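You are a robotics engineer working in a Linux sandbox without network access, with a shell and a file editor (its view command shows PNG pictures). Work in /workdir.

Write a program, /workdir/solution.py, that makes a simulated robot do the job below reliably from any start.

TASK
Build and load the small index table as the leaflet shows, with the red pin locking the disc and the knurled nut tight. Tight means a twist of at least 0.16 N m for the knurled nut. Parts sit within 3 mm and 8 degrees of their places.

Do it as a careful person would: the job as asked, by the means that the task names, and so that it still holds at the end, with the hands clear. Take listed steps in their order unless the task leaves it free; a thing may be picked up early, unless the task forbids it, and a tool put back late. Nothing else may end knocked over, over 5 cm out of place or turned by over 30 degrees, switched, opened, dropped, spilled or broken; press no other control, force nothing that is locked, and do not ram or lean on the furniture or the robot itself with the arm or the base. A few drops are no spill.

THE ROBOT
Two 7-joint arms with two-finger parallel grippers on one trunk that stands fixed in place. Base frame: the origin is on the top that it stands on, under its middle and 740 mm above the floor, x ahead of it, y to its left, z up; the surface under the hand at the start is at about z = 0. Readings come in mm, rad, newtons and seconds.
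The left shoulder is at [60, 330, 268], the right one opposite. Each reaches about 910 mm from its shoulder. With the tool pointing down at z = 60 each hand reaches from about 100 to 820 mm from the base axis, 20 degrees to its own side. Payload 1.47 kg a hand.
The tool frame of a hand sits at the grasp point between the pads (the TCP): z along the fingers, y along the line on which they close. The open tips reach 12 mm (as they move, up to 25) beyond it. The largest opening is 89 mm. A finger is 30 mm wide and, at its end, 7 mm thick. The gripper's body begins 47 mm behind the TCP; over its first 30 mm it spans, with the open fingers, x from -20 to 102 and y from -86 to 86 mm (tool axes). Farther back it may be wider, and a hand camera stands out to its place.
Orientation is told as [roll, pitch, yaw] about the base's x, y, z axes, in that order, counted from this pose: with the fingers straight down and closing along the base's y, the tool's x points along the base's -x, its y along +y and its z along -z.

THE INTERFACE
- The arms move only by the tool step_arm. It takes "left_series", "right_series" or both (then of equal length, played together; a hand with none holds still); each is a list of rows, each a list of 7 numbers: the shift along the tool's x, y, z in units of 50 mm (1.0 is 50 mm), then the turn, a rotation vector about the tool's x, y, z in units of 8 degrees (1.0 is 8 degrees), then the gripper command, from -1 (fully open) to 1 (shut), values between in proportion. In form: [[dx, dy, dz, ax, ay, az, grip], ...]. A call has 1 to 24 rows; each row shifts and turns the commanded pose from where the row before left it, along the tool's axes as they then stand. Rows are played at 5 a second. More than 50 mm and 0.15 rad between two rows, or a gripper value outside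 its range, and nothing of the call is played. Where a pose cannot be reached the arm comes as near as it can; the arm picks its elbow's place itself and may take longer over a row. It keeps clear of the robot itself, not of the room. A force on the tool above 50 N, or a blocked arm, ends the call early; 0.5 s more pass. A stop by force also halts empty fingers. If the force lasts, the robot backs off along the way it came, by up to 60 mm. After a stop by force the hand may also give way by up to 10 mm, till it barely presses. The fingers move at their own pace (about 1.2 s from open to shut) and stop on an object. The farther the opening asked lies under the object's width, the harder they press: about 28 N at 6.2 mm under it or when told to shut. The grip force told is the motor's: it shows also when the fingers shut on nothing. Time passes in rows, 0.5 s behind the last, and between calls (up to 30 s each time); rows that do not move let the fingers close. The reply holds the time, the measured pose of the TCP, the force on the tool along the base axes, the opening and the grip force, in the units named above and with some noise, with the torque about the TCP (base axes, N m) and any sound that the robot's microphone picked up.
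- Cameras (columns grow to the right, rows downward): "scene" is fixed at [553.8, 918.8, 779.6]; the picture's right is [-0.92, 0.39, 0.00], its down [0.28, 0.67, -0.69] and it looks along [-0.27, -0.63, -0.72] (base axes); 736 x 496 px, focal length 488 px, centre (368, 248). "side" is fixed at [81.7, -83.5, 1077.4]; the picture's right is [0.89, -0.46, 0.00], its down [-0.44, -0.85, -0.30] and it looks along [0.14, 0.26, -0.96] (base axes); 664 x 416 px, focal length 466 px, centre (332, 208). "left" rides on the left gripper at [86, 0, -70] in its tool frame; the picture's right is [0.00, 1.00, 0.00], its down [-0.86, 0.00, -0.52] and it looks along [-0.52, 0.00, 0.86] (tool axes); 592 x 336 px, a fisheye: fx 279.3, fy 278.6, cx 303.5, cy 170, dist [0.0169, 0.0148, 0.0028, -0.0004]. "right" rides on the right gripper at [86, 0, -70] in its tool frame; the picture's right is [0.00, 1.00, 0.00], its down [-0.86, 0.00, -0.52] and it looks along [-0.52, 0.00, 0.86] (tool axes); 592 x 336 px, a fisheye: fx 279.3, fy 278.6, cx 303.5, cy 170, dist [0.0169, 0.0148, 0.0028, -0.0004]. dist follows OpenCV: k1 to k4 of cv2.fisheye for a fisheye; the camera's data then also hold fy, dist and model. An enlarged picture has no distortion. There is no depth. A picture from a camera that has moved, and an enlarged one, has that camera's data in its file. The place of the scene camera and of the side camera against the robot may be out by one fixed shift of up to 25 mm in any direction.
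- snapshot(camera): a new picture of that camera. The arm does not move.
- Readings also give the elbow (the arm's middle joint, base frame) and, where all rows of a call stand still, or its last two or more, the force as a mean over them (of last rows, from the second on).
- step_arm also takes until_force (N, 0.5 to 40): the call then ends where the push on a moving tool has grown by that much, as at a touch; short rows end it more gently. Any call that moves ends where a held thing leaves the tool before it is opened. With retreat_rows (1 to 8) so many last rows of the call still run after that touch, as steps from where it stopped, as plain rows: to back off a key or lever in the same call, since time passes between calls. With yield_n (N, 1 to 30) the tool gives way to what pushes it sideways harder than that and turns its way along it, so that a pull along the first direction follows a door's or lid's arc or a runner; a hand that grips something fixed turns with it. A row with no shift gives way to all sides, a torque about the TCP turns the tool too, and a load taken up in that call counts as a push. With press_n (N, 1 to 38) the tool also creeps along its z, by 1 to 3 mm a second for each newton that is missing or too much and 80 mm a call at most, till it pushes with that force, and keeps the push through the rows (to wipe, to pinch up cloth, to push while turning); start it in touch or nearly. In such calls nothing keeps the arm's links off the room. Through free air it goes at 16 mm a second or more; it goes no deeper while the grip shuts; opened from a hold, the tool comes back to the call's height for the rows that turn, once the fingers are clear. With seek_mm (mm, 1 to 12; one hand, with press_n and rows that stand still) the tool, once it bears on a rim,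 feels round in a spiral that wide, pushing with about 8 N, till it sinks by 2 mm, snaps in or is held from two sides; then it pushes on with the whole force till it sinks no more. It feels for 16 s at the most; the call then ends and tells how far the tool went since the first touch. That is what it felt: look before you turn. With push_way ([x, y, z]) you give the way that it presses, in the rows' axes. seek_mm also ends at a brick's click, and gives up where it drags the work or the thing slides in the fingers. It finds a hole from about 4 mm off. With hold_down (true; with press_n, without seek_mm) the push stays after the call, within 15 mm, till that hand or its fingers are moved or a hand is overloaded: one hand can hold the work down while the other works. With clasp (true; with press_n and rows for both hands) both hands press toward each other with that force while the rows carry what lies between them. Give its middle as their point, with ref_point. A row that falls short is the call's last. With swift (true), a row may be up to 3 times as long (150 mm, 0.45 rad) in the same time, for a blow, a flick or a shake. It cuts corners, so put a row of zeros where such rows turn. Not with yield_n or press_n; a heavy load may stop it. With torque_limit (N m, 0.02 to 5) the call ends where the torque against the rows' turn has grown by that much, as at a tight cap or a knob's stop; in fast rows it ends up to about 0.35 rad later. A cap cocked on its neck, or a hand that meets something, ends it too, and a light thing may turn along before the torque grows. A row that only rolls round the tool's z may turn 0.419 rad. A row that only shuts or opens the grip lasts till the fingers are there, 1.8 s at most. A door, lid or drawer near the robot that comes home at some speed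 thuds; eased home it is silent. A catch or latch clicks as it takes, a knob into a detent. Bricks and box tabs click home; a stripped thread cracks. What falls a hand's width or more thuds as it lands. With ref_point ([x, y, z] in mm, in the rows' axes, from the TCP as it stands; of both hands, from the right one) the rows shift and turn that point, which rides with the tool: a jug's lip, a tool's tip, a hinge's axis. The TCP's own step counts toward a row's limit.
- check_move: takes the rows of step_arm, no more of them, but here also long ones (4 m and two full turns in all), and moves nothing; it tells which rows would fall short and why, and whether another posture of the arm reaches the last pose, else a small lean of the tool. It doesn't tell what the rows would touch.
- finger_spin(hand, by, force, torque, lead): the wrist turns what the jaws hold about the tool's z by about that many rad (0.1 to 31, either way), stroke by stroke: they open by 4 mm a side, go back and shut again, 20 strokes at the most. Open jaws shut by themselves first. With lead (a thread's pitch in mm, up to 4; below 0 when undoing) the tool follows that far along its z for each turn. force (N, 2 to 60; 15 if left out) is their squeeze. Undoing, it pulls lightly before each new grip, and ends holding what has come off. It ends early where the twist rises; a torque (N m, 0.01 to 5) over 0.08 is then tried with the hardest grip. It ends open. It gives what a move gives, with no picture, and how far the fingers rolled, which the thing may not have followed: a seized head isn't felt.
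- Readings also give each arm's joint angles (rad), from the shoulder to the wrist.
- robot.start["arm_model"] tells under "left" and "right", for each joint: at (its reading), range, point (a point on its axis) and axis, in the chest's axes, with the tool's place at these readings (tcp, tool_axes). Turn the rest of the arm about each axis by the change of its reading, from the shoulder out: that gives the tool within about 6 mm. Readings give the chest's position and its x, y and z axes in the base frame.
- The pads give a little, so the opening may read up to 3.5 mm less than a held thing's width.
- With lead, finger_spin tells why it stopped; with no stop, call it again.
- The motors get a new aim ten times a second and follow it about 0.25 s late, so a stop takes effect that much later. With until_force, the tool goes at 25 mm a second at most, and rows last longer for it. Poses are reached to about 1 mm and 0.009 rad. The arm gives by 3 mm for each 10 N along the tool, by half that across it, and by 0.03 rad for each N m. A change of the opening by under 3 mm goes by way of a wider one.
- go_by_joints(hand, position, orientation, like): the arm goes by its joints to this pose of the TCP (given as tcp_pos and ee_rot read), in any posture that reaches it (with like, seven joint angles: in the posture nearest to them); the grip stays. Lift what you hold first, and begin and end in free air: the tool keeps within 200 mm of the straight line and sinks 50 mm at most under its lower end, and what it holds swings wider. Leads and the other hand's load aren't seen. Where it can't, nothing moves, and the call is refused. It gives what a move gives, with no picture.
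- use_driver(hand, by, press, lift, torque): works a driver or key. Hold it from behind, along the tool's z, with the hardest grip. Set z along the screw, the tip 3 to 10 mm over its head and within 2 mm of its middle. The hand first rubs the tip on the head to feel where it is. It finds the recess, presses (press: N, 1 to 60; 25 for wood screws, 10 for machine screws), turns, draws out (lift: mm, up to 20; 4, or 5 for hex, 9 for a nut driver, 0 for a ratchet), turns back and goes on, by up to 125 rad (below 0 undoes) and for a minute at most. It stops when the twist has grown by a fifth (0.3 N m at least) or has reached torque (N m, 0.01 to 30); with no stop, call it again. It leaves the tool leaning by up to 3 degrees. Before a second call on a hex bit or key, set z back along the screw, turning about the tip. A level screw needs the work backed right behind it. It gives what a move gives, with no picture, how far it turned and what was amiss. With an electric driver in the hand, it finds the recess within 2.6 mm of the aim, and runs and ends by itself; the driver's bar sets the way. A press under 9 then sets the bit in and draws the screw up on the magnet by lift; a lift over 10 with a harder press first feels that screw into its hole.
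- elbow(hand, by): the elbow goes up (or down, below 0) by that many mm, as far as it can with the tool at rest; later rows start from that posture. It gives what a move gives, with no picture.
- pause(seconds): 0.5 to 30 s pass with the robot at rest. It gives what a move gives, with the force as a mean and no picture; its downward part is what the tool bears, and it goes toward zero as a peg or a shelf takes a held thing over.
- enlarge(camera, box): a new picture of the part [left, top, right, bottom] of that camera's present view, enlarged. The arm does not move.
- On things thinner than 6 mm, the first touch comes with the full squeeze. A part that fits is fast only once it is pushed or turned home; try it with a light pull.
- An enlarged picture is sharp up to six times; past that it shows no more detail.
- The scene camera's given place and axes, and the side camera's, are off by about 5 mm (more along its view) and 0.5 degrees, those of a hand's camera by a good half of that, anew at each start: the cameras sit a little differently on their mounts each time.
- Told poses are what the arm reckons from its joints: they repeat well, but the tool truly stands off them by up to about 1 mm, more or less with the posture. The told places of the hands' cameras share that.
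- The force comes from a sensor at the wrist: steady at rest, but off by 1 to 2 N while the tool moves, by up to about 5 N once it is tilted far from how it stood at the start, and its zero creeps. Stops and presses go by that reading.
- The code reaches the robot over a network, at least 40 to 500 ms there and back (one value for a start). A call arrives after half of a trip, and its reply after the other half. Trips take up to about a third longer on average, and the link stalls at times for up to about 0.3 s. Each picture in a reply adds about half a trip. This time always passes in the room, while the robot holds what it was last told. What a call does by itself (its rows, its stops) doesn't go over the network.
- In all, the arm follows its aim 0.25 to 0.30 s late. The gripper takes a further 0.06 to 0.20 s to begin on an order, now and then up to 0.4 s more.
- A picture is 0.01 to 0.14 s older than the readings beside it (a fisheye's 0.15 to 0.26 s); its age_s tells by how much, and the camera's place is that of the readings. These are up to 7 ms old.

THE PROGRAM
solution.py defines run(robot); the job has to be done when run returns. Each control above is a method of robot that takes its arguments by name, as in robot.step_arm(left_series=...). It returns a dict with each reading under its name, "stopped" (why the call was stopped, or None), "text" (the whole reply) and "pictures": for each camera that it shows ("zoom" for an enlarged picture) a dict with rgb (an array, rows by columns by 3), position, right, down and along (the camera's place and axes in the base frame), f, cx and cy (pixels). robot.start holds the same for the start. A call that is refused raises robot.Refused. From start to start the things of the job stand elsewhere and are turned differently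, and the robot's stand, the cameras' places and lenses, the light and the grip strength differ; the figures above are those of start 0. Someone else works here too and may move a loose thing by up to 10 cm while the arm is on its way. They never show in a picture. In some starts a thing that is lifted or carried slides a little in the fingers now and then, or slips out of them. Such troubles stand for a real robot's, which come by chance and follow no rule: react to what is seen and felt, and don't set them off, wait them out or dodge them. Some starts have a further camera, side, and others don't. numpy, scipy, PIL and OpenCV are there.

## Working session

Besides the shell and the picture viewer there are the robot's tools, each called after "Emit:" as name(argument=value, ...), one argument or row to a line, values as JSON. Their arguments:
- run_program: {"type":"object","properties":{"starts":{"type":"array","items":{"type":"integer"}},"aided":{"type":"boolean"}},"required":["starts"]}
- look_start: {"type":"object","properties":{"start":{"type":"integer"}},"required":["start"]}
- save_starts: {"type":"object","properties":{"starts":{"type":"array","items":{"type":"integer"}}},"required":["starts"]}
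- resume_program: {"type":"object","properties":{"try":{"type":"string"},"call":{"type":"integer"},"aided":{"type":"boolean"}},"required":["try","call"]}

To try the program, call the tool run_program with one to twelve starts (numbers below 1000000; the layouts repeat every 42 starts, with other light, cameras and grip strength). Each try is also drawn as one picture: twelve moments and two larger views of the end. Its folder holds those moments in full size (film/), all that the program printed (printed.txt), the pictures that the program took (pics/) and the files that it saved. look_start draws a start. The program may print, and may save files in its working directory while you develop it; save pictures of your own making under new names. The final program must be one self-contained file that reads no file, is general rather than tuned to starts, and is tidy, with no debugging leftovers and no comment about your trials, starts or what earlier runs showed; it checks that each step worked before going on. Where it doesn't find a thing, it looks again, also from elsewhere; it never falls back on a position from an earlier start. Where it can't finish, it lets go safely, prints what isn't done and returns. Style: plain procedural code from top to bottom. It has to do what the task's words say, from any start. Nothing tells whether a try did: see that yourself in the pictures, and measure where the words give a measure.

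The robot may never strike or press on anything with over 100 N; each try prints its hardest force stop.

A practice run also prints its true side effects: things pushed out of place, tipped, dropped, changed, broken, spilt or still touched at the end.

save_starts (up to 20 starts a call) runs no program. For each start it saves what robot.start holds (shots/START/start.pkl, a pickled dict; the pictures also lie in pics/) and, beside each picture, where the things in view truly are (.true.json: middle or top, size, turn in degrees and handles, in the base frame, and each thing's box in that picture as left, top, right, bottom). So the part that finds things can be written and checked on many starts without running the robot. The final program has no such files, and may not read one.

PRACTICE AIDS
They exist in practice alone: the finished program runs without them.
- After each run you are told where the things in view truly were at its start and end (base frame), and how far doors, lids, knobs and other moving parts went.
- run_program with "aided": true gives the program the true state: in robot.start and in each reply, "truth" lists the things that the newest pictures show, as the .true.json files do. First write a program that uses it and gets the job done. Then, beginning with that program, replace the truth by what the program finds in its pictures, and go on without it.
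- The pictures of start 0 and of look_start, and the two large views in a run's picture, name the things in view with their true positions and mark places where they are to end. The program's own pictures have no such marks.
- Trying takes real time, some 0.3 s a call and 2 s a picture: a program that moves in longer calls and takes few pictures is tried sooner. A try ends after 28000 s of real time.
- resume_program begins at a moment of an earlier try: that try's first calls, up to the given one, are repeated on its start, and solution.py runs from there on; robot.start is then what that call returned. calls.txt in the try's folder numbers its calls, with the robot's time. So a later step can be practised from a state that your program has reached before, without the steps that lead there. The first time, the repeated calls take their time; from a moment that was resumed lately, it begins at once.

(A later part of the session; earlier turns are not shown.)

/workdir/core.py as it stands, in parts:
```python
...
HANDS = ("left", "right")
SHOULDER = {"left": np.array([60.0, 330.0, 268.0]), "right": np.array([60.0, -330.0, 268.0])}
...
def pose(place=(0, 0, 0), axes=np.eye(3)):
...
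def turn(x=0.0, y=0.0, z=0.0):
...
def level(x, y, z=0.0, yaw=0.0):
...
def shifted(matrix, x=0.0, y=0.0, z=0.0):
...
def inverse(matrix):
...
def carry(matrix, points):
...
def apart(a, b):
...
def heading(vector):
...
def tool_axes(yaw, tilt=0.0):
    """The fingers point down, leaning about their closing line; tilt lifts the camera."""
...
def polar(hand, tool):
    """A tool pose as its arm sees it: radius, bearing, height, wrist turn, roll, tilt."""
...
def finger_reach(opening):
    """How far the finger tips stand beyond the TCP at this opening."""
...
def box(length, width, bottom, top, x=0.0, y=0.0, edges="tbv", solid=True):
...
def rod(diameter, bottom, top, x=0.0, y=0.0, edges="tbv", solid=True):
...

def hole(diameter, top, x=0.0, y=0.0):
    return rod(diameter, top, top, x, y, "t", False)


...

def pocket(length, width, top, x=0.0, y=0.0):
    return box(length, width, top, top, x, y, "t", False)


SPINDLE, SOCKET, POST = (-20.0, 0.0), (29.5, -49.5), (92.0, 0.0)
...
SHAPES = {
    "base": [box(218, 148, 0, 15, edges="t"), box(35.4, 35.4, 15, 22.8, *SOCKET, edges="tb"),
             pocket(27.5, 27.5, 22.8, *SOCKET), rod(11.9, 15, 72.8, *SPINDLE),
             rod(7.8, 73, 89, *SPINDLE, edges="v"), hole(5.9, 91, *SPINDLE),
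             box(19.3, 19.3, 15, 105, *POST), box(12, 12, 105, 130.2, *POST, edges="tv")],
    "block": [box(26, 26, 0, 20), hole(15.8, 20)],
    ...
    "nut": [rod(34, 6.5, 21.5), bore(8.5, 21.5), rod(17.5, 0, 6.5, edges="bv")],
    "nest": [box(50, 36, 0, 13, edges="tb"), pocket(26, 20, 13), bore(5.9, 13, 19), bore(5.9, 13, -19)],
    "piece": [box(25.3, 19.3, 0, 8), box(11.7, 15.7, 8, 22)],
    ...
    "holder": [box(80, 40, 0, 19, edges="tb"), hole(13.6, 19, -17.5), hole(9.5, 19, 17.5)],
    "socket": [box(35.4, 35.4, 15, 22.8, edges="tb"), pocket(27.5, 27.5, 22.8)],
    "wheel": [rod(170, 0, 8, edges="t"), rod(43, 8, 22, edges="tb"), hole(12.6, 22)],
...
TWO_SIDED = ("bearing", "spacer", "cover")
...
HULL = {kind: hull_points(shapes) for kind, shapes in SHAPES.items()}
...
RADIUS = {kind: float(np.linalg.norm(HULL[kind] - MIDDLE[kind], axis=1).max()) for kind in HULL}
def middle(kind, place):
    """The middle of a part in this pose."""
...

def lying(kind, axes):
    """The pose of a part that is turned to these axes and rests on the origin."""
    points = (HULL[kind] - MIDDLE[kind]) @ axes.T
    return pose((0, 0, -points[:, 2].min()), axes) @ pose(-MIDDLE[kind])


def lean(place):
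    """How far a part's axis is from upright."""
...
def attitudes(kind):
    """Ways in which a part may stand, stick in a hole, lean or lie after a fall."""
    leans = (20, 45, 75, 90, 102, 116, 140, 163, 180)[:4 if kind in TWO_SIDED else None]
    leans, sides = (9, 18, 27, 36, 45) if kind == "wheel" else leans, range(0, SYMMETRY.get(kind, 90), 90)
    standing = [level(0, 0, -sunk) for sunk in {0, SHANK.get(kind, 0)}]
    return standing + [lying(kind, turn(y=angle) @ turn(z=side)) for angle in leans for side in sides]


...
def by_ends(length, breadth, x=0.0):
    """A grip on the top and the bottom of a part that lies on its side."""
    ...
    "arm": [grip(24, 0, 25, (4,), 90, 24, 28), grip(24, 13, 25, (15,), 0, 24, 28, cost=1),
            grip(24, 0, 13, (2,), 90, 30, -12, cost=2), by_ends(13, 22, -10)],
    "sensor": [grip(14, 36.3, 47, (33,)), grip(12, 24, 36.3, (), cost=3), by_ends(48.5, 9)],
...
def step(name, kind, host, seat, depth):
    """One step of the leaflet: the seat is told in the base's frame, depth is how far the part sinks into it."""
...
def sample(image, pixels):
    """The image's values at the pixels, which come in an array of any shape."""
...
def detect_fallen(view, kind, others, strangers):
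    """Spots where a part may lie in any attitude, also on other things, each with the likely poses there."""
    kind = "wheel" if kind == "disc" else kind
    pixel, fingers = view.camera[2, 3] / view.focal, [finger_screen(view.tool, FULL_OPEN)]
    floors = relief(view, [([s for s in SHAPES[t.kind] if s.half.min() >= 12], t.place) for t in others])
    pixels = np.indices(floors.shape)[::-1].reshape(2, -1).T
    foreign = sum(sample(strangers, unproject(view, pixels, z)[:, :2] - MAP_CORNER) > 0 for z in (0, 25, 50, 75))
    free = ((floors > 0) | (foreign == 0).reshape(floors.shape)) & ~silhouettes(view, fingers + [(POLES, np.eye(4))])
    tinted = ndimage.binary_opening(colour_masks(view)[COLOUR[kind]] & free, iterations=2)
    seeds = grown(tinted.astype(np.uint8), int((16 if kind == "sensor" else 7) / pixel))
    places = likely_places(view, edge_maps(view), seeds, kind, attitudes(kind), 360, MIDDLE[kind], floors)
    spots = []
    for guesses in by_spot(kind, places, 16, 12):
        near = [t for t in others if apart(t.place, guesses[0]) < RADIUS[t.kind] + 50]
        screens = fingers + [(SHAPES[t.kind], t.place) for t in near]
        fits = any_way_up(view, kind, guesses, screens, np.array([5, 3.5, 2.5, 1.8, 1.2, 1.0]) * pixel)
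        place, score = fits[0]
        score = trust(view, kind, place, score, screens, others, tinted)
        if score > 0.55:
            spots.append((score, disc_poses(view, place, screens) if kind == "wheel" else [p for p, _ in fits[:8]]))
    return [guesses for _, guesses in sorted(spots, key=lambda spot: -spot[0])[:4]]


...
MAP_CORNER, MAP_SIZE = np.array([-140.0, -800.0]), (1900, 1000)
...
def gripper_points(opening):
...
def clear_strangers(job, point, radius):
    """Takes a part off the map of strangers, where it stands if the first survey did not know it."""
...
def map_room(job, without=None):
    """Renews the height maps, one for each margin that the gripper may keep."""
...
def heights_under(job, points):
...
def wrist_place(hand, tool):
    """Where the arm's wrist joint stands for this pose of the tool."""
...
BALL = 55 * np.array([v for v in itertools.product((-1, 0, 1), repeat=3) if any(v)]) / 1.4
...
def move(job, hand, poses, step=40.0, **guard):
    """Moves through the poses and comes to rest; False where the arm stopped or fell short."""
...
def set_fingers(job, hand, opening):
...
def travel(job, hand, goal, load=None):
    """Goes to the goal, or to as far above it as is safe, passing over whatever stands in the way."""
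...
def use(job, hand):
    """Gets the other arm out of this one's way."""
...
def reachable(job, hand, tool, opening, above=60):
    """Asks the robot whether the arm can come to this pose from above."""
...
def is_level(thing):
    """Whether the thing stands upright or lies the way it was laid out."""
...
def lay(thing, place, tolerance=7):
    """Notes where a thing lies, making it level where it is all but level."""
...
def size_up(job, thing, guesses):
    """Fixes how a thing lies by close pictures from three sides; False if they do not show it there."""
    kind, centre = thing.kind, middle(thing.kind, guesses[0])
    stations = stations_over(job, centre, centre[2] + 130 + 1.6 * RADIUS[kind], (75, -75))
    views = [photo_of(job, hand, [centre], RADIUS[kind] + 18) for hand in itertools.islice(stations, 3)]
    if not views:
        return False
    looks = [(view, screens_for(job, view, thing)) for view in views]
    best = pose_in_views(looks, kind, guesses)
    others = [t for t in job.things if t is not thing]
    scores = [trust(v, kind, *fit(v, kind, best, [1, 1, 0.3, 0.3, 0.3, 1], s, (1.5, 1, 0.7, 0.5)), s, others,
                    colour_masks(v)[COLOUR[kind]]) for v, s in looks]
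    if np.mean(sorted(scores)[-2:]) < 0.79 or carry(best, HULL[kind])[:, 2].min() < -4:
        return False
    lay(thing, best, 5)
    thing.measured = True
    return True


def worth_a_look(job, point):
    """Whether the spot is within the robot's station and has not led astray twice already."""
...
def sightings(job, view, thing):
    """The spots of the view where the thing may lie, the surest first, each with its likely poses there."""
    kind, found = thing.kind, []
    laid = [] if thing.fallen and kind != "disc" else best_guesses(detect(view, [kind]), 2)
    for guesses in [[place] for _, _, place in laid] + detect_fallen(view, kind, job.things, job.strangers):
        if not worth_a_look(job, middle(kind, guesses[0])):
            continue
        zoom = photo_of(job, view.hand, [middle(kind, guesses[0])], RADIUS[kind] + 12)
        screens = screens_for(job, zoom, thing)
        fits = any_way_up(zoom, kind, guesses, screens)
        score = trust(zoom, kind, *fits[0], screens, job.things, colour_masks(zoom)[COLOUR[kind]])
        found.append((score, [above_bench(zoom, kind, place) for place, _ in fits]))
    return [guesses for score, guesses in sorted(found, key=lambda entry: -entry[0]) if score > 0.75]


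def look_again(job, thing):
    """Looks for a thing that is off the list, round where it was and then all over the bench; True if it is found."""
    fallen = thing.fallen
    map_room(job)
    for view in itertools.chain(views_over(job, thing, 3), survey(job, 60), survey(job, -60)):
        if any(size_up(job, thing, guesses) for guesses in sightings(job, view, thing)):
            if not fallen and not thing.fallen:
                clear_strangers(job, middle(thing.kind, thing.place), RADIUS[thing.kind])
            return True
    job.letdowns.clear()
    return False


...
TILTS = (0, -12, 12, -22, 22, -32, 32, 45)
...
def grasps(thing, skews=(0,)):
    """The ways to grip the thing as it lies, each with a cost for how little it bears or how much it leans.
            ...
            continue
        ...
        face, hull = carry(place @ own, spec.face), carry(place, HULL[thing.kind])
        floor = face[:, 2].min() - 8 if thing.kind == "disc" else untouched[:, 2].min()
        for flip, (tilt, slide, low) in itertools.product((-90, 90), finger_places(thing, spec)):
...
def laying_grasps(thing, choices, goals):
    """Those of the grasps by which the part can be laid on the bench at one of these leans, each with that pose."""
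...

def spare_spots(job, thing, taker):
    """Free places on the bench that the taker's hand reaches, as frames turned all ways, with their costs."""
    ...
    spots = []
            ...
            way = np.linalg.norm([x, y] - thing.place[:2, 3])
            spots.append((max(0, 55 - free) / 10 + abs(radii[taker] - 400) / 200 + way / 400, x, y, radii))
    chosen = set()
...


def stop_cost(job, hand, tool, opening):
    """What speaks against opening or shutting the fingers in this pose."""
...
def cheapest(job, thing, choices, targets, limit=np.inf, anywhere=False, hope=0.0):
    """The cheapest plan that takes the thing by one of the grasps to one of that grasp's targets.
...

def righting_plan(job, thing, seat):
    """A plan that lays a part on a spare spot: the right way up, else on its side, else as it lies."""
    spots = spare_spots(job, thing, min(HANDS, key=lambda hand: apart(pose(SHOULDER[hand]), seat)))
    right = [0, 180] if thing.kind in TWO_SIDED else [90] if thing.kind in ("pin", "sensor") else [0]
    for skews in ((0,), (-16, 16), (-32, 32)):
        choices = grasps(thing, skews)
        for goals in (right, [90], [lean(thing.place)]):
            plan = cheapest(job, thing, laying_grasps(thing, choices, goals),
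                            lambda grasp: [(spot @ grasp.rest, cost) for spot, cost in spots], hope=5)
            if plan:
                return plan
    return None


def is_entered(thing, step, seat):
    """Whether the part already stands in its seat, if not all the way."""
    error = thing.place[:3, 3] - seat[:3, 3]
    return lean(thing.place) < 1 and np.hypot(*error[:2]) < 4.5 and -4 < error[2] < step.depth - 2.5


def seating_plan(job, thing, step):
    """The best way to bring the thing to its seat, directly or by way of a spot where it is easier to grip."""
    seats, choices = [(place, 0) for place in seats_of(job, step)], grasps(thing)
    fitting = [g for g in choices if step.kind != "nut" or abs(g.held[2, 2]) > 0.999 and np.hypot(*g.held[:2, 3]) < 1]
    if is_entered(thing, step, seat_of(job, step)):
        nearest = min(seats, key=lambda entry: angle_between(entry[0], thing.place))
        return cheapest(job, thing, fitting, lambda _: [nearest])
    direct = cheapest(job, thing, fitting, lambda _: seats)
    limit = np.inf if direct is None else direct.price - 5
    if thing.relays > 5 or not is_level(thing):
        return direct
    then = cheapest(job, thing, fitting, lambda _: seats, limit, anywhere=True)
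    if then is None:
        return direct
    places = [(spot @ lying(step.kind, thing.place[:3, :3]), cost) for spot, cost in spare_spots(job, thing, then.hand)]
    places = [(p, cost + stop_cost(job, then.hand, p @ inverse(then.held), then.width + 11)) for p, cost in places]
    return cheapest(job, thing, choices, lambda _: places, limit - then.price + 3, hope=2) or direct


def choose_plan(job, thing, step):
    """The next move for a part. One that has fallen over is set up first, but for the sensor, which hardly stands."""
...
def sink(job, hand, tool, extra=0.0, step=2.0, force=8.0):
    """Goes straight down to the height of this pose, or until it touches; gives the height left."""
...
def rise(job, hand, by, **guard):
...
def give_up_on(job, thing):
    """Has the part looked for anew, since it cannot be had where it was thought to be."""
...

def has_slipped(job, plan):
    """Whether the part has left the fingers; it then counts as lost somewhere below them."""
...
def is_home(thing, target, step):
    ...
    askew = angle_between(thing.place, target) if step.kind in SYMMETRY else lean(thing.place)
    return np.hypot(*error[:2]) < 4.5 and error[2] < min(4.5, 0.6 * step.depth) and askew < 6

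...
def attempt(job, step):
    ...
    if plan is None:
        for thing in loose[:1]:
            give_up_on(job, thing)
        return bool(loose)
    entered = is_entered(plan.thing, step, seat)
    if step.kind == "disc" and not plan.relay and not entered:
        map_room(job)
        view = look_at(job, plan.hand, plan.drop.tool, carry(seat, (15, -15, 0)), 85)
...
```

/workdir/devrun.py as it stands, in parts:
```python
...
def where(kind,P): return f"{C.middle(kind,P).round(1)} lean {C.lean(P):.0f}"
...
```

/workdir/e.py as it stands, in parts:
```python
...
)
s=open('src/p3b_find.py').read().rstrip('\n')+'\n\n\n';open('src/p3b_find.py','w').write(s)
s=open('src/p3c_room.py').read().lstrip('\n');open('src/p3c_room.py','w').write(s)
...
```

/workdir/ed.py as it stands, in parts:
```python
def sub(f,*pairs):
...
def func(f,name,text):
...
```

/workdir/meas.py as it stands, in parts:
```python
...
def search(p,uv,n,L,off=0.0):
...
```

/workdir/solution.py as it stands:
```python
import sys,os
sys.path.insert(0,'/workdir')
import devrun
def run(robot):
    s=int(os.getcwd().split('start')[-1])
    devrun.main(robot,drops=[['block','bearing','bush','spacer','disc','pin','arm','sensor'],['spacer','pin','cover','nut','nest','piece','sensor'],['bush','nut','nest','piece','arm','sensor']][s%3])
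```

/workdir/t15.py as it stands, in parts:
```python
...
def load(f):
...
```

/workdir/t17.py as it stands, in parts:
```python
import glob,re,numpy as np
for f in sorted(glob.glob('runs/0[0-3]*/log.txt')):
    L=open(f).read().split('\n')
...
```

```bash
cd /workdir && cat src/p4_move.py; cat t9.py t10.py sol_res.py
```

```text
# ------------------------------------------------------------------ moving

def told_pose(reply, hand):
    """The tool's pose as the reply gives it."""
    axes = Rotation.from_euler("xyz", reply[hand + "_ee_rot"]).as_matrix() @ DOWN
    return pose(reply[hand + "_tcp_pos"], axes)


def note(job, hand, reply):
    """Keeps the commanded pose in step with the arm; tells whether it got where it was sent."""
    job.reply = reply
    told, aim = told_pose(reply, hand), job.aim[hand]
    arrived = not reply["stopped"] and apart(told, aim) < 4 and angle_between(told, aim) < 2
    job.aim[hand] = blend(aim, told, 0.4) if arrived else told
    return arrived


def blend(a, b, share):
    """The pose this share of the way from a to b."""
    step = Rotation.from_matrix(a[:3, :3].T @ b[:3, :3]).as_rotvec(degrees=True)
    return pose(a[:3, 3] + share * (b[:3, 3] - a[:3, 3]), a[:3, :3] @ turn(*step * share))


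def rows_through(start, poses, grip, step=40.0, swing=7.5):
    """Rows for step_arm through these poses, and the pose that each row ends in."""
    rows, ends = [], [start]
    for goal in poses:
        begin = ends[-1]
        count = int(max(apart(begin, goal) / step, angle_between(begin, goal) / swing)) + 1
        for k in range(1, count + 1):
            ends.append(blend(begin, goal, k / count))
            change = inverse(ends[-2]) @ ends[-1]
            spin = Rotation.from_matrix(change[:3, :3]).as_rotvec(degrees=True)
            rows.append([float(v) for v in (*change[:3, 3] / 50, *spin / 8, grip)])
    return rows, ends[1:]


def move(job, hand, poses, step=40.0, **guard):
    """Moves through the poses and comes to rest; False where the arm stopped or fell short."""
    rows, ends = rows_through(job.aim[hand], list(poses) + [poses[-1]] * 2, job.grip[hand], step)
    for first in range(0, len(rows), 24):
        reply = job.robot.step_arm(**{hand + "_series": rows[first:first + 24]}, **guard)
        job.aim[hand] = ends[first:first + 24][-1]
        if first + 24 < len(rows) and not reply["stopped"] and apart(told_pose(reply, hand), job.aim[hand]) < 4:
            continue
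        if not note(job, hand, reply):
            return False
    return True


def stand(job, hand, rows=2, **options):
    """Plays rows that stand still, for the fingers to move or the tool to press."""
    job.reply = job.robot.step_arm(**{hand + "_series": [[0.0] * 6 + [job.grip[hand]]] * rows}, **options)
    if options:
        job.aim[hand] = told_pose(job.reply, hand)
    return job.reply


def set_fingers(job, hand, opening):
    """Brings the fingers to this opening; gives the one that they reach."""
    job.opening[hand], job.grip[hand] = opening, grip_command(opening)
    return stand(job, hand)[hand + "_width"]


def open_wide(job, hand):
    """Has the fingers open fully during the next move."""
    job.opening[hand], job.grip[hand] = FULL_OPEN, -1.0


def park_pose(hand):
    return from_polar(hand, [380, 75 * SIDE[hand], 330, 180, 0, 0])


def park_by_joints(job, hand):
    """Brings an arm that stands in free air to its side, in its natural posture."""
    goal = park_pose(hand)
    angles = Rotation.from_matrix(goal[:3, :3] @ DOWN).as_euler("xyz")
    try:
        job.reply = job.robot.go_by_joints(hand=hand, position=goal[:3, 3].tolist(), orientation=angles.tolist(),
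                                           like=PARK_JOINTS)
        job.aim[hand] = told_pose(job.reply, hand)
    except job.robot.Refused:
        travel(job, hand, goal)


def roomy(values, most=700):
    """The same pose in polar terms, at a radius where the arm has room to turn the tool."""
    flange = 247 * np.sin(np.radians(values[5])) * np.cos(np.radians(values[3]))
    return np.r_[max(min(values[0], most, 700 - flange), 260, 270 - flange), values[1:]]


def sweep(hand, start, goal):
    """Poses from start to goal round the shoulder. The tool stands all but upright while the wrist turns."""
    a, b = polar(hand, start), polar(hand, goal)
    stations = [a, b]
    if abs(a[3] - b[3]) > 15 or abs(a[1] - b[1]) > 15 or abs(a[5] - b[5]) > 8:
        most = 420 if abs(a[1] - b[1]) > 15 else 700
        ends = [roomy(np.r_[end[:5], np.clip(end[5], -25, 25)], most) for end in (a, b)]
        swing = np.linspace(*ends, int(abs(a[3] - b[3]) / 45) + 2)
        stations[1:1] = [roomy(values) for values in (a, *swing, b)]
    poses = [start]
    for u, v in zip(stations, stations[1:]):
        d = v - u
        length = np.linalg.norm([d[0], np.radians(d[1]) * max(u[0], v[0]), d[2]])
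        count = int(np.ceil(max(length / 28, np.hypot(d[1] + d[3], d[5]) / 7, abs(d[4]) / 7) - 1e-6))
        poses += [from_polar(hand, u + d * k / count) for k in range(1, count + 1)]
    return poses


def from_other_arm(hand, points):
    """The level way from the other arm's column to each of the points."""
    return np.asarray(points)[..., :2] - SHOULDER[hand][:2] * [1, -1]


def make_room(job, hand):
    """Draws an arm that has fallen short away from the column that may hem it in."""
    tool = job.aim[hand]
    from_own_arm = (wrist_place(hand, tool) - SHOULDER[hand])[:2]
    for away, limit in ((from_other_arm(hand, tool[:3, 3]), 280), (from_own_arm, 170)):
        if np.linalg.norm(away) < limit:
            move(job, hand, [shifted(tool, *60 * away / np.linalg.norm(away), 15)], 10, until_force=10)
            return


def travel(job, hand, goal, load=None):
    """Goes to the goal, or to as far above it as is safe, passing over whatever stands in the way."""
    poses = sweep(hand, job.aim[hand], goal)
    floor = np.array([p[2, 3] + headroom(job, hand, p, job.opening[hand], load) for p in poses])
    index = np.arange(len(poses))
    heights = (ndimage.maximum_filter1d(floor, 3) - 25 * abs(index[:, None] - index)).max(1)
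    path = [shifted(p, z=min(h, 450) - p[2, 3]) for p, h in zip([*poses, goal], [*heights, floor[-1]])]
    if move(job, hand, path, 40 if load is None else 30):
        return True
    if not job.reply["stopped"] and alike(job.aim[hand], path[-1], 15, 5) and move(job, hand, path[-1:]):
        return True
    make_room(job, hand)
    return False


def is_parked(job, hand):
    return apart(job.aim[hand], park_pose(hand)) < 60


def use(job, hand):
    """Gets the other arm out of this one's way."""
    other = HANDS[1 - HANDS.index(hand)]
    if not is_parked(job, other) and not park(job, other):
        raise RuntimeError(f"the {other} arm cannot get out of the way")
    job.hand = hand


def park(job, hand, load=None):
    """Brings the arm to its side, high over the bench; True once it is there."""
    for lowest in (250, 250, 250, 180):
        if not travel(job, hand, park_pose(hand), load):
            move(job, hand, [shifted(job.aim[hand], z=max(0, 270 - job.aim[hand][2, 3]))], 10, until_force=10)
        if job.aim[hand][2, 3] > lowest:
            park_by_joints(job, hand)
        if is_parked(job, hand):
            return True
    return False


def reach_cost(hand, tool):
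    """A cost for how near the arm is to the ends of its reach and of its wrist's turn."""
    if abs(tool[2, 1]) > 0.35:
        return np.inf
    _, bearing, _, wrist, _, tilt = polar(hand, tool)
    span, wrist = np.linalg.norm(wrist_place(hand, tool) - SHOULDER[hand]), min(wrist, 360 - wrist)
    other = np.linalg.norm(from_other_arm(hand, carry(tool, [(0, 0, -90), (0, 0, -250)])), axis=1).min()
    if not 105 < span < 643 or wrist < 14 or abs(bearing) > 150 or abs(tilt) > 81 or other < 225:
        return np.inf
    straight_wrist = min(-tilt * np.cos(np.radians(wrist)) - 30, 28 - abs(tilt) * np.sin(np.radians(wrist)))
    folded = min(290 - np.linalg.norm((carry(tool, (0, 0, -247)) - SHOULDER[hand])[:2]), 6 * (abs(tilt) - 45))
    shortfalls = np.array([290 - other, span - 560, 190 - span, 135 - span, 60 - wrist, straight_wrist, folded])
    return float((np.maximum(shortfalls, 0) / [12, 40, 25, 5, 25, 1.2, 8]).sum())


def reachable(job, hand, tool, opening, above=60):
    """Asks the robot whether the arm can come to this pose from above."""
    use(job, hand)
    start = job.aim[hand]
    poses = sweep(hand, shifted(start, z=max(0, 120 - start[2, 3])), shifted(tool, z=above))
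    poses = [poses[k] for k in np.unique(np.linspace(0, len(poses) - 1, 22).round().astype(int))]
    rows, _ = rows_through(start, poses + [tool], grip_command(opening), 1e6, 1e6)
    try:
        return "every row is in reach" in job.robot.check_move(**{hand + "_series": rows})["text"]
    except job.robot.Refused:
        return False


def photo(job, hand, box):
    """An enlarged picture from a hand camera, with the tool's pose at that moment."""
    picture = job.robot.enlarge(camera=hand, box=[int(v) for v in box])["pictures"]["zoom"]
    u, _, v = np.linalg.svd(np.column_stack([picture["right"], picture["down"], picture["along"]]))
    told = pose(picture["position"], u @ v)
    return SimpleNamespace(
        hand=hand, tool=told @ inverse(MOUNT), camera=told @ inverse(MOUNT) @ job.mount[hand],
        image=cv2.GaussianBlur(np.asarray(picture["rgb"], np.float32), (0, 0), 0.8),
        focal=float(picture["f"]), centre=np.array([picture["cx"], picture["cy"]]) - 0.5)


def photo_of(job, hand, points, margin):
    """An enlarged picture that holds these points with a margin round each."""
    rays = carry(inverse(job.aim[hand] @ job.mount[hand]), points)
    distance = np.linalg.norm(rays, axis=1)
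    across = np.maximum(np.hypot(rays[:, 0], rays[:, 1]), 1e-6)
    pixels = rays[:, :2] * (280 * np.arctan2(across, rays[:, 2]) / across)[:, None] + [303.5, 170]
    room = 280 * np.arctan(margin / distance)[:, None]
    low, high = (pixels - room).min(0), (pixels + room).max(0)
    size = int(np.clip((high - low).max(), 100, 300))
    corner = np.clip((low + high - size) / 2, 0, [592 - size, 336 - size]).astype(int)
    return photo(job, hand, [*corner, *corner + size])

from viz import *
import core,sys,time
np.set_printoptions(precision=1,suppress=True,linewidth=200)
core.reachable=lambda *a,**k:True
def why(job,hand,tool,opening):
    groups=[carry(tool,p) for p in gripper_points(opening)]+[wrist_place(hand,tool)+BALL]
    return [round(float((heights_under(job,p)[:,0]-(p[:,2]-r+.6)).max()),1) for p,r in zip(groups,(0,.5,1,1,1))]
for f in sys.argv[1:]:
    job,t0,_=pickle.load(open('runs/'+f+'.pkl','rb'));t=[x for x in job.things if x.kind==t0.kind and np.allclose(x.place,t0.place)][0]
    t.views=[];job.letdowns=[]
    st=steps_left(job)[0];T=time.time();p=choose_plan(job,t,st)
    print(f,t.kind,carry(inverse(job.fitted['base'].place),middle(t.kind,t.place)),'lean',round(lean(t.place)),'NONE' if p is None else f'{p.hand} w{p.width} tilt {polar(p.hand,p.pick.tool)[5]:.0f}>{polar(p.hand,p.drop.tool)[5]:.0f} lean {lean(p.target):.0f} ${p.price:.1f}',round(time.time()-T))
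    if p is None:
        R=[]
        for g in grasps(t):
            for h in HANDS:
                if reach_cost(h,g.tool)<99: y=why(job,h,g.tool,g.width+5+g.play);R.append((max(y),y,h,g.width,polar(h,g.tool).round()))
        R.sort(key=lambda r:r[0]);print(len(R),*R[:3],sep='\n  ')
# how many random fallen poses on and round the base have no plan
from viz import *
import core,time,sys
core.reachable=lambda *a,**k:True
k=int(sys.argv[1]);rng=np.random.default_rng(k)
POSES=dict(bush=[(0,0),(76.4,0)],spacer=[(0,0),(90,0)],pin=[(90,0)],cover=[(0,0)],nut=[(0,0),(180,0),(90,0)],nest=[(0,0),(180,0)],piece=[(0,0),(90,90),(116,0),(180,0)],arm=[(0,0),(90,90)],sensor=[(95,0)])
for kind in sys.argv[2:]:
  out=kind+':'
  for th,side in POSES[kind]:
   n=0
   for rep in range(6):
    T,st=pickle.load(open(f'pics/room{k}.pkl','rb'))
    job=SimpleNamespace(things=[new_thing(t.kind,t.place) for t in T],strangers=st,fitted={},mishaps=[],hand='left')
    b=[t for t in job.things if t.kind=='base'][0];b.seat=np.eye(4);job.fitted['base']=b
    for s in STEPS:
        t=[t for t in job.things if t.kind==s.kind and t.seat is None][0]
        if s.kind==kind and s.name[-1] not in '12': break
        t.place=seat_of(job,s);t.seat=s.seat;job.fitted[s.name]=t
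    map_room(job,t)
    for _ in range(9000):
        rest=level(0,0,0,rng.uniform(0,360))@lying(kind,turn(y=th)@turn(z=side))
        q=rng.uniform(-1,1,2)*[140,110];xy=carry(b.place,[*q,0]);P=shifted(rest,*xy[:2]);h=heights_under(job,carry(P,HULL[kind]))[:,0]
        if np.percentile(h,40)>=h.max()-1 and h.max()<70: break
    lay(t,shifted(P,z=h.max()))
    if choose_plan(job,t,s) is None: out+=f' [{th} at {q.round()} z{h.max()}]'
  print(out,flush=True)
import sys
sys.path.insert(0,'/workdir')
import devrun
def run(robot):
    f,n=open('/workdir/resume.txt').read().split()
    devrun.main(robot,resume='/workdir/runs/'+f,upto=int(n))
```

```bash
cd /workdir && sed -i "s#runs/0\[0-3\]\*/log.txt#runs/0[23][0-9]*/log.txt#" t17.py && python3 t17.py
```

```text
023_start44 arm from base 195 from origin 60 z 12.0 
023_start48 disc from base 221 from origin 19 z 11.0 
023_start50 bush from base 102 from origin 192 z 10.0  lean 77
023_start50 nut from base 301 from origin 39 z 14.0  lean 39
023_start50 piece from base 143 from origin 107 z 11.0 
023_start50 piece from base 183 from origin 38 z 10.0  lean 95
023_start52 spacer from base 59 from origin 321 z 24.0  lean 0
023_start52 piece from base 352 from origin 39 z 9.0  lean 100
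023_start61 block from base 452 from origin 162 z 10.0 
023_start61 bush from base 160 from origin 57 z 10.0  lean 77
024_start103 block from base 241 from origin 344 z 22.0  lean 89
024_start103 bush from base 168 from origin 39 z 11.0 
025_start133 spacer from base 417 from origin 89 z 8.0 
025_start133 disc from base 242 from origin 69 z 11.0 
025_start134 cover from base 278 from origin 127 z 4.0 
025_start134 piece from base 197 from origin 39 z 11.0 
025_start137 cover from base 226 from origin 211 z 4.0 
025_start143 cover from base 520 from origin 110 z 4.0 
025_start143 cover from base 199 from origin 321 z 4.0 
025_start143 nut from base 171 from origin 227 z 11.0 
025_start144 bush from base 220 from origin 68 z 11.0 
025_start144 bush from base 219 from origin 1 z 11.0 
025_start144 nest from base 261 from origin 514 z 6.0 
025_start144 nest from base 224 from origin 44 z 6.0 
025_start144 piece from base 144 from origin 77 z 11.0 
031_start168 disc from base 283 from origin 30 z 11.0 
031_start168 disc from base 280 from origin 2 z 11.0 
031_start177 block from base 64 from origin 199 z 26.0  lean 0
031_start177 spacer from base 236 from origin 88 z 13.0  lean 30
031_start177 cover from base 188 from origin 243 z 4.0 
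031_start177 nest from base 194 from origin 21 z 6.0 
031_start177 piece from base 333 from origin 117 z 31.0  lean 0
031_start177 sensor from base 100 from origin 166 z 7.0  lean 93
031_start177 sensor from base 155 from origin 62 z 10.0  lean 92
031_start179 piece from base 266 from origin 72 z 11.0 
031_start181 block from base 387 from origin 21 z 10.0 
031_start181 nest from base 176 from origin 32 z 19.0  lean 90
031_start184 disc from base 440 from origin 1 z 11.0 
```

```bash
cd /workdir && ls runs/032_start212/state12_* | sort -t_ -k3 -n | sed -n 1,8p; OMP_NUM_THREADS=1 python3 t9.py 032_start216/noplan577 032_start218/noplan810 032_start219/noplan1006 2>&1 | cut -c1-160; ls runs/032_start216/noplan* runs/032_start218/noplan* runs/032_start219/noplan* runs/032_start214/noplan*| head -20
```

```text
runs/032_start212/state12_625.pkl
runs/032_start212/state12_641.pkl
runs/032_start212/state12_868.pkl
runs/032_start212/state12_909.pkl
runs/032_start212/state12_949.pkl
runs/032_start212/state12_989.pkl
runs/032_start212/state12_1021.pkl
runs/032_start212/state12_1050.pkl
032_start216/noplan577 pin [-38.7 218.8  11. ] lean 90 NONE 2
147
  (15.1, [15.1, -35.4, -17.0, -163.9, -163.8], 'left', 50.2, array([489., -23.,  27.,  34.,   0., -12.]))
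  (15.1, [15.1, -35.4, -17.0, -163.9, -163.6], 'right', 50.2, array([651.,  46.,  27., 325.,   0., -12.]))
  (16.6, [16.6, -40.3, -51.4, -95.1, -115.5], 'left', 50.2, array([489., -23.,  29., 214.,   0.,  32.]))
032_start218/noplan810 sensor [-11.1 -27.   62.4] lean 94 NONE 9
529
  (6.6, [6.6, -12.9, -97.4, -29.3, -178.3], 'left', 48.5, array([372., -56.,  84., 237.,   0.,  58.]))
  (6.6, [6.6, -12.9, -97.4, -29.3, -47.5], 'right', 48.5, array([409.,  59.,  84., 122.,   0.,  58.]))
  (9.4, [8.2, -8.7, -119.0, 9.4, -91.4], 'left', 48.5, array([371., -56.,  82., 237.,   0.,  68.]))
032_start219/noplan1006 arm [ 65.2 -11.8  52.8] lean 101 NONE 3
309
  (25.3, [25.3, 12.4, -138.9, -76.1, -80.2], 'right', 13, array([290.,  37.,  64., 149.,  -0.,  68.]))
  (25.5, [25.5, 21.0, -64.9, -111.4, -197.8], 'left', 13, array([538., -64.,  68., 250.,  -0., -12.]))
  (25.5, [25.5, 21.0, -64.9, -111.4, -179.3], 'right', 13, array([295.,  37.,  68., 150.,  -0., -12.]))
runs/032_start214/noplan1033.pkl
runs/032_start214/noplan1061.pkl
runs/032_start214/noplan1085.pkl
runs/032_start214/noplan1121.pkl
runs/032_start214/noplan1219.pkl
runs/032_start214/noplan1354.pkl
runs/032_start216/noplan577.pkl
runs/032_start216/noplan599.pkl
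runs/032_start216/noplan710.pkl
runs/032_start216/noplan732.pkl
runs/032_start218/noplan1027.pkl
runs/032_start218/noplan1043.pkl
runs/032_start218/noplan1259.pkl
runs/032_start218/noplan810.pkl
runs/032_start218/noplan826.pkl
runs/032_start219/noplan1006.pkl
runs/032_start219/noplan1021.pkl
runs/032_start219/noplan1351.pkl
runs/032_start219/noplan1411.pkl
runs/032_start219/noplan1568.pkl
```

```bash
cd /workdir && cat > t18.py <<'EOF'
from viz import *
import core,sys,time
np.set_printoptions(precision=1,suppress=True,linewidth=200)
core.reachable=lambda *a,**k:True
def why(job,hand,tool,opening):
    groups=[carry(tool,p) for p in gripper_points(opening)]+[wrist_place(hand,tool)+BALL]
    return [round(float((heights_under(job,p)[:,0]-(p[:,2]-r+.6)).max()),1) for p,r in zip(groups,(0,.5,1,1,1))]
job,_,_=pickle.load(open('runs/032_start212/state12_909.pkl','rb'))
t=[x for x in job.things if x.kind=='piece' and x.fallen][0];print(t.place,lean(t.place))
for side in (0,90):
  for th in (90,105,110,114,120,180):
    lay(t,level(300,-250,0,20)@lying('piece',turn(y=th)@turn(z=side)));job.things=[t];job.strangers[:]=0;map_room(job,t)
    ch=grasps(t);lg=laying_grasps(t,ch,[0])
    print(side,th,len(ch),len(lg),sorted({(g.width,round(polar('right',g.tool)[5]),round(lean(g.rest))) for g in lg})[:6],end=' ')
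    p=righting_plan(job,t,job.fitted['base'].place);print('->',p and (p.width,round(polar(p.hand,p.pick.tool)[5]),round(polar(p.hand,p.drop.tool)[5]),round(lean(p.target)),round(p.price)))
EOF
OMP_NUM_THREADS=1 python3 t18.py
```

```text
[[ -0.    0.5  -0.9 155. ]
 [ -0.   -0.9  -0.5  60.2]
 [ -1.   -0.    0.   12.7]
 [  0.    0.    0.    1. ]] 89.85773935259503
0 90 592 52 [(16, -32, 0), (16, -22, 0), (16, -12, 2), (16, 0, 14), (16, 32, 20), (16, 45, 7)] -> (16, -32, 58, 0, 6)
0 105 560 28 [(16, -32, 1), (16, -22, 7), (16, -12, 17), (16, 68, 1), (16, 76, 1), (19.4, -32, 1)] -> (16, 68, -36, 1, 8)
0 110 548 21 [(16, -12, 22), (16, 76, 0), (19.4, -32, 2), (19.4, -22, 12), (19.4, -12, 22), (19.4, 58, 14)] -> (19.4, 58, -38, 14, 16)
0 114 534 14 [(19.4, -32, 6), (19.4, -22, 16), (19.4, 58, 18)] -> (19.4, 58, -38, 18, 18)
0 120 315 19 [(19.4, -32, 12), (19.4, -22, 22), (19.4, 58, 24), (19.4, 68, 14)] -> (19.4, 68, -38, 14, 18)
0 180 652 0 [] -> (25.4, 58, -32, 90, 3)
90 90 456 41 [(12, -32, 0), (12, -22, 0), (12, -12, 2), (12, 0, 14), (12, 32, 20), (12, 45, 7)] -> (12, -22, 68, 0, 5)
90 105 512 26 [(12, -32, 1), (12, -22, 7), (12, -12, 17), (12, 58, 9), (12, 68, 1), (12, 76, 1)] -> (12, 68, -36, 1, 7)
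90 110 534 22 [(12, -22, 12), (12, -12, 22), (12, 58, 14), (12, 68, 4), (12, 76, 0), (25.4, -32, 2)] -> (12, 68, -38, 4, 9)
90 114 539 15 [(12, -22, 16), (12, 68, 8), (12, 76, 0), (25.4, -32, 6), (25.4, -22, 16), (25.4, 58, 18)] -> (12, 68, -38, 8, 11)
90 120 315 15 [(12, -22, 22), (12, 76, 6), (25.4, -32, 12), (25.4, -22, 22), (25.4, 58, 24)] -> (12, -22, 76, 22, 20)
90 180 652 0 [] -> (19.4, 58, -32, 90, 3)
```

```bash
cd /workdir && cp core.py core_032.py && cat > e1.py <<'EOF'
from ed import *
sub('src/p2_parts.py',
'''def hole(diameter, top, x=0.0, y=0.0):
    return rod(diameter, top, top, x, y, "t", False)''','''def hole(diameter, top, x=0.0, y=0.0):
    return rod(diameter, 0, top, x, y, "t", False)''',
'''def pocket(length, width, top, x=0.0, y=0.0):
    return box(length, width, top, top, x, y, "t", False)''','''def pocket(length, width, bottom, top, x=0.0, y=0.0):
    return box(length, width, bottom, top, x, y, "t", False)''',
'pocket(27.5, 27.5, 22.8, *SOCKET)','pocket(27.5, 27.5, 15, 22.8, *SOCKET)',
'pocket(26, 20, 13)','pocket(26, 20, 7, 13)',
'pocket(27.5, 27.5, 22.8)]','pocket(27.5, 27.5, 15, 22.8)]',
'''def lying(kind, axes):''','''def in_material(kind, points, depth=2.5):
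    """Which of the points, given in the part's frame, lie this deep in the part and clear of its holes."""
    inside, hollow = np.zeros((2, len(points)), bool)
    for s in SHAPES[kind]:
        offset, z = abs(points[:, :2] - s.middle), points[:, 2]
        inset = np.minimum(s.half[0] - np.hypot(*offset.T) if s.round else (s.half - offset).min(1), z - s.bottom)
        inside |= s.solid & (np.minimum(inset, s.top - z) > depth)
        hollow |= (not s.solid) & (inset > -depth)
    return inside & ~hollow


def is_buried(kind, place, others):
    """Whether a part in this pose would reach deep into the bench or into one of the other things."""
    spans = zip(HULL[kind].min(0), HULL[kind].max(0))
    grid = np.stack(np.meshgrid(*(np.arange(low, high, 1.5) for low, high in spans)), -1).reshape(-1, 3)
    core = carry(place, grid[in_material(kind, grid)])
    shared = sum(in_material(t.kind, carry(inverse(t.place), core)).mean() for t in others)
    return shared > 0.05 or carry(place, HULL[kind])[:, 2].min() < -4


def lying(kind, axes):''',
'''    return standing + [lying(kind, turn(y=angle) @ turn(z=side)) for angle in leans for side in sides]''',
'''    turns = [turn(y=angle) @ turn(z=side) for angle in leans for side in sides]
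    turns += [turn(y=slope) @ turn(x=side) for slope in (-50, -25, 25, 50) for side in (-90, 90) if kind == "arm"]
    return standing + [lying(kind, axes) for axes in turns]''',
'by_ends(13, 22, -10)],','by_ends(13, 22, -10), by_ends(25, 22, 28)],')
sub('src/p3b_find.py','key=lambda spot: -spot[0])[:4]]','key=lambda spot: -spot[0])]')
sub('src/p5_look.py',
'''    if np.mean(sorted(scores)[-2:]) < 0.79 or carry(best, HULL[kind])[:, 2].min() < -4:''',
'''    if np.mean(sorted(scores)[-2:]) < 0.79 or is_buried(kind, best, [t for t in others if t.seat is not None]):''',
'''    for guesses in [[place] for _, _, place in laid] + detect_fallen(view, kind, job.things, job.strangers):
        if not worth_a_look(job, middle(kind, guesses[0])):
            continue
''','''    spots = [[place] for _, _, place in laid] + detect_fallen(view, kind, job.things, job.strangers)
    for guesses in [spot for spot in spots if worth_a_look(job, middle(kind, spot[0]))][:len(laid) + 5]:
''',
'''        if any(size_up(job, thing, guesses) for guesses in sightings(job, view, thing)):
            if not fallen and not thing.fallen:
                clear_strangers(job, middle(thing.kind, thing.place), RADIUS[thing.kind])
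            return True
''','''        for guesses in sightings(job, view, thing):
            if size_up(job, thing, guesses):
                if not fallen and not thing.fallen:
                    clear_strangers(job, middle(thing.kind, thing.place), RADIUS[thing.kind])
                return True
            job.letdowns.append(middle(thing.kind, guesses[0]))
''')
sub('src/p6_plan.py',
'''        floor = face[:, 2].min() - 8 if thing.kind == "disc" else untouched[:, 2].min()''',
'''        floor = max(untouched[:, 2].min(), 0 if is_level(thing) else face[:, 2].min() - 14)''',
'def spare_spots(job, thing, taker):','def spare_spots(job, thing, taker, elbow_room=55):',
'max(0, 55 - free) / 10','max(0, elbow_room - free) / 10')
func('src/p6_plan.py','righting_plan','''
def righting_plan(job, thing, seat):
    """A plan that lays a part on a spare spot: the right way up, else on its side or as it lies in a roomier place."""
    taker = min(HANDS, key=lambda hand: apart(pose(SHOULDER[hand]), seat))
    handy = spare_spots(job, thing, taker)
    spacious = [(spot, cost) for spot, cost in spare_spots(job, thing, taker, 130) if apart(spot, thing.place) > 60]
    right = [0, 180] if thing.kind in TWO_SIDED else [90] if thing.kind in ("pin", "sensor") else [0]
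    for skews in ((0,), (-16, 16), (-32, 32)):
        choices = grasps(thing, skews)
        for goals, spots in ((right, handy), ([90], spacious), ([lean(thing.place)], spacious)):
            plan = cheapest(job, thing, laying_grasps(thing, choices, goals),
                            lambda grasp: [(spot @ grasp.rest, cost) for spot, cost in spots], hope=5)
            if plan:
                return plan
    return None


def way_out(job, thing):
    """The level shift that takes a part farthest from what hems it in, without running it into anything."""
    hull = carry(thing.place, HULL[thing.kind])
    free = job.heights[..., 0] < hull[:, 2].min() + 6
    room = ndimage.distance_transform_edt(free) - ndimage.distance_transform_edt(~free)
    return max((turn(z=yaw) @ [26, 0, 0] for yaw in range(0, 360, 15)),
               key=lambda way: sum(sample(room, (hull + share * way)[:, :2] - MAP_CORNER).min() for share in (0.3, 1)))


def dragging_plan(job, thing):
    """A plan to draw a part out of a tight spot by the tips of the shut fingers, set on its top."""
    hull, way, choices = carry(thing.place, HULL[thing.kind]), way_out(job, thing), []
    heights = np.where(heights_under(job, hull)[:, 1] < hull[:, 2], hull[:, 2], -np.inf)
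    top = hull[heights >= heights.max() - 1.5].mean(0)
    for hand, yaw, tilt, slide in itertools.product(HANDS, range(0, 360, 30), TILTS, (0, -10, 10)):
        axes = tool_axes(heading(way) + yaw, tilt)
        tool = pose(top, axes) @ pose((14 * np.sign(axes[2, 0]) if tilt else slide, 0, -finger_reach(0)))
        cost = sum(stop_cost(job, hand, shifted(tool, *share * way), 0) for share in (0, 1))
        if cost < np.inf and not (tilt and slide):
            choices.append((cost + abs(tilt) / 8 + abs(slide) / 5 + 3 * abs(np.sin(np.radians(yaw))), hand, tool))
    for _, hand, tool in sorted(choices, key=lambda choice: choice[0])[:12]:
        if reachable(job, hand, tool, 0):
            return SimpleNamespace(hand=hand, tool=tool, way=way)
    return None
''')
sub('src/p7_act.py',
'''def has_slipped(job, plan):''','''def drag_clear(job, thing):
    """Draws a part that cannot be gripped where it lies a little way into the open; True if the fingers did so."""
    map_room(job, without=thing)
    plan = dragging_plan(job, thing)
    if plan is None:
        return False
    hand = plan.hand
    use(job, hand)
    map_room(job)
    set_fingers(job, hand, 0)
    touched = travel(job, hand, plan.tool) and abs(sink(job, hand, plan.tool, -6, step=1.5, force=3)) < 4.5
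    if touched:
        pressed = shifted(job.aim[hand], z=-1)
        move(job, hand, [pressed, shifted(pressed, *plan.way)], 3, until_force=12)
    job.mishaps.append((hand, plan.tool))
    rise(job, hand, 25)
    return touched


def has_slipped(job, plan):''',
'''        for thing in loose[:1]:
            give_up_on(job, thing)
''','''        for thing in loose[:1]:
            if thing.measured and not is_entered(thing, step, seat) and drag_clear(job, thing):
                thing.lost = thing.fallen = True
            else:
                give_up_on(job, thing)
''',
'''error[2] < min(4.5, 0.6 * step.depth) and''','''-4.5 < error[2] < min(4.5, 0.6 * step.depth) and''')
EOF
python3 e1.py && python3 build.py && python3 lint.py; cat src/p1_geo.py | sed -n 1,110p
```

```text
unused run
map_strangers unused {'total'}
blank 19 # --------------------------------------
no doc: []
"""Builds and loads the small index table.

The hand cameras find the parts and their seats by fitting simple solid models to
the edges in the pictures. Each part is then gripped, measured in the fingers,
lowered onto its seat under a force guard and checked there.
Lengths are in mm and angles in degrees; a pose is a 4 x 4 matrix.
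"""
import collections
import functools
import heapq
import itertools
from types import SimpleNamespace

import cv2
import numpy as np
from scipy import ndimage
from scipy.spatial.transform import Rotation

# ------------------------------------------------------------------ the robot

HANDS = ("left", "right")
SHOULDER = {"left": np.array([60.0, 330.0, 268.0]), "right": np.array([60.0, -330.0, 268.0])}
SIDE = {"left": 1, "right": -1}
DOWN = np.diag([-1.0, 1.0, -1.0])
PARK_JOINTS = [-1.309, -0.335, 0.0, 2.087, 0.0, 1.39, 0.0]
# A hand's camera in the frame of its tool.
MOUNT = np.array([[0, -0.8558, -0.5173, 86.4], [1, 0, 0, 0], [0, -0.5173, 0.8558, -69.2], [0, 0, 0, 1]])
FULL_OPEN = 88.8


# ------------------------------------------------------------------ geometry

def pose(place=(0, 0, 0), axes=np.eye(3)):
    matrix = np.eye(4)
    matrix[:3, :3], matrix[:3, 3] = axes, place
    return matrix


def turn(x=0.0, y=0.0, z=0.0):
    """The axes after a turn by this rotation vector."""
    return Rotation.from_rotvec([x, y, z], degrees=True).as_matrix()


def level(x, y, z=0.0, yaw=0.0):
    """An upright pose."""
    return pose((x, y, z), turn(z=yaw))


def shifted(matrix, x=0.0, y=0.0, z=0.0):
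    """The pose, shifted along the room's axes."""
    return pose((x, y, z)) @ matrix


def inverse(matrix):
    return np.linalg.inv(matrix)


def carry(matrix, points):
    """The points, moved by the pose."""
    return np.asarray(points, float) @ matrix[:3, :3].T + matrix[:3, 3]


def apart(a, b):
    return float(np.linalg.norm(a[:3, 3] - b[:3, 3]))


def angle_between(a, b):
    return float(np.degrees(Rotation.from_matrix(a[:3, :3].T @ b[:3, :3]).magnitude()))


def alike(a, b, distance, angle):
    """Whether two poses differ by less than this distance and angle."""
    return apart(a, b) < distance and angle_between(a, b) < angle


def heading(vector):
    """The direction of a vector as seen from above."""
    return float(np.degrees(np.arctan2(vector[1], vector[0])))


def tool_axes(yaw, tilt=0.0):
    """The fingers point down, leaning about their closing line; tilt lifts the camera."""
    return turn(z=yaw) @ turn(y=tilt) @ DOWN


def polar(hand, tool):
    """A tool pose as its arm sees it: radius, bearing, height, wrist turn, roll, tilt."""
    arm = tool[:3, 3] - SHOULDER[hand]
    yaw, roll, tilt = Rotation.from_matrix(tool[:3, :3] @ DOWN).as_euler("ZXY", degrees=True)
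    bearing = heading(arm)
    return np.array([np.hypot(arm[0], arm[1]), bearing, tool[2, 3], (yaw - bearing) % 360, roll, tilt])


def from_polar(hand, values):
    """The tool pose that polar() tells in these values."""
    radius, bearing, height, wrist, roll, tilt = values
    place = SHOULDER[hand] + turn(z=bearing) @ [radius, 0, 0]
    axes = Rotation.from_euler("ZXY", [wrist + bearing, roll, tilt], degrees=True).as_matrix()
    return pose((place[0], place[1], height), axes @ DOWN)


def finger_reach(opening):
    """How far the finger tips stand beyond the TCP at this opening."""
    return np.sqrt(55.0 ** 2 - (35.47 - (FULL_OPEN - opening) / 2) ** 2) - 30.04


def grip_command(opening):
    """The gripper command for an opening."""
    return float(np.interp(opening, [0, 8, 22, 44.8, 66.8, FULL_OPEN], [1, 0.8, 0.5, 0, -0.5, -1]))
```

```bash
cd /workdir && cat > t19.py <<'EOF'
import glob,re,sys,numpy as np,core as C,pickle,time
from types import SimpleNamespace as N
n=0;T=time.time()
for f in sorted(glob.glob('runs/03[012]*/log.txt')):
  L=open(f).read().split('\n')
  for i,l in enumerate(L):
    m=re.search(r'(pose_in_views) (v\d+) (\w+) ([\d.]+) (.*)',l)
    if not m or float(m[4])<0.8: continue
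    try: d=pickle.load(open(f'{f[:-8]}/{m[2]}_1.pkl','rb'))
    except Exception as e: continue
    O=[N(kind=k,place=p) for k,p,s in d['things'] if s];n+=1
    if C.is_buried(d['kind'],d['place'],O) and not any('FAIL size_up' in x for x in L[i:i+5]): print(f[5:-8],m[2],m[3],m[4],m[5])
print(n,time.time()-T)
EOF
OMP_NUM_THREADS=1 python3 t19.py | awk '{if($1==k){c++; if(c>2)next}else{k=$1;c=0}; print}'
cat >> t9.py <<'EOF'
        T=time.time();d=dragging_plan(job,t);print('  drag',d and (d.hand,polar(d.hand,d.tool).round(),d.way),round(time.time()-T))
EOF
sed -i 's/print(len(R),\*R\[:3\],sep=.\\n  .)/print(len(R),*R[:1])/' t9.py
OMP_NUM_THREADS=1 python3 t9.py 032_start216/noplan577 032_start218/noplan810 032_start219/noplan1006 032_start214/noplan1033 032_start214/noplan1354 $(cd runs; ls 032_start222/noplan* 032_start210/noplan* | sed 's/.pkl//' | awk -F/ '!s[$1]++') 2>&1 | cut -c1-160
```

```text
032_start218 v234 sensor 0.87 [283.7  39.   64. ] lean 82
032_start219 v175 arm 0.80 [ 314.3 -156.3   52.9] lean 101
032_start219 v186 arm 0.84 [ 313.3 -156.3   52.8] lean 101
032_start219 v191 arm 0.87 [ 313.3 -155.9   51.2] lean 101
032_start226 v120 piece 0.97 [284.7 -14.9  56.8] lean 178
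032_start226 v124 piece 0.97 [285.7 -15.1  56.8] lean 176
032_start226 v128 piece 0.96 [287.8 -15.4  56.1] lean 176
234 1.485525369644165
032_start216/noplan577 pin [-38.7 218.8  11. ] lean 90 NONE 2
147 (15.1, [15.1, -35.4, -17.0, -163.9, -163.8], 'left', 50.2, array([489., -23.,  27.,  34.,   0., -12.]))
  drag ('right', array([664.,  47.,  45., 313.,   0.,   0.]), array([-26.,   0.,   0.])) 1
032_start218/noplan810 sensor [-11.1 -27.   62.4] lean 94 NONE 9
529 (6.6, [6.6, -12.9, -97.4, -29.3, -178.3], 'left', 48.5, array([372., -56.,  84., 237.,   0.,  58.]))
  drag ('left', array([381., -55.,  99., 160.,   0.,  32.]), array([ -6.7, -25.1,   0. ])) 1
032_start219/noplan1006 arm [ 65.2 -11.8  52.8] lean 101 right w13 tilt 12>-0 lean 90 $43.7 5
032_start214/noplan1033 piece [ 61.7 -12.2  33.8] lean 163 NONE 10
1326 (16.2, [16.2, -3.3, -145.8, -104.7, -196.1], 'left', 25.4, array([318., -42.,  65., 243.,   0.,  12.]))
  drag ('left', array([337., -43.,  73., 148.,   0.,   0.]), array([25.1, -6.7,  0. ])) 1
032_start214/noplan1354 piece [-173.6 -492.6   10.5] lean 160 NONE 7
600 (21.0, [20.5, 21.0, -55.4, -95.9, -183.7], 'right', 25.4, array([252., -22.,  31.,  17.,   0.,  22.]))
  drag None 0
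032_start210/noplan149 bearing [-120.4 -189.8    9.1] lean 9 NONE 17
446 (0.9, [0.9, 0.5, -108.7, -2.4, -91.1], 'left', 42, array([ 44.,  -8.,  33., 185.,   0.,  68.]))
  drag None 0
032_start222/noplan1508 sensor [46.  52.8 28.9] lean 11 right w14 tilt 58>-36 lean 89 $38.3 21
```

```bash
cd /workdir; ls runs/032_start216/state5_* runs/032_start226/state12_* runs/032_start219/state16_9* runs/032_start225/state16_8*; cp sol_res.py solution.py; echo "032_start216/state5_516.pkl 6" > resume.txt
```

```text
runs/032_start216/state5_452.pkl
runs/032_start216/state5_475.pkl
runs/032_start216/state5_484.pkl
runs/032_start216/state5_516.pkl
runs/032_start216/state5_577.pkl
runs/032_start216/state5_599.pkl
runs/032_start216/state5_658.pkl
runs/032_start216/state5_710.pkl
runs/032_start216/state5_732.pkl
runs/032_start219/state16_948.pkl
runs/032_start219/state16_964.pkl
runs/032_start219/state16_980.pkl
runs/032_start225/state16_836.pkl
runs/032_start225/state16_853.pkl
runs/032_start226/state12_715.pkl
runs/032_start226/state12_732.pkl
runs/032_start226/state12_759.pkl
runs/032_start226/state12_780.pkl
```

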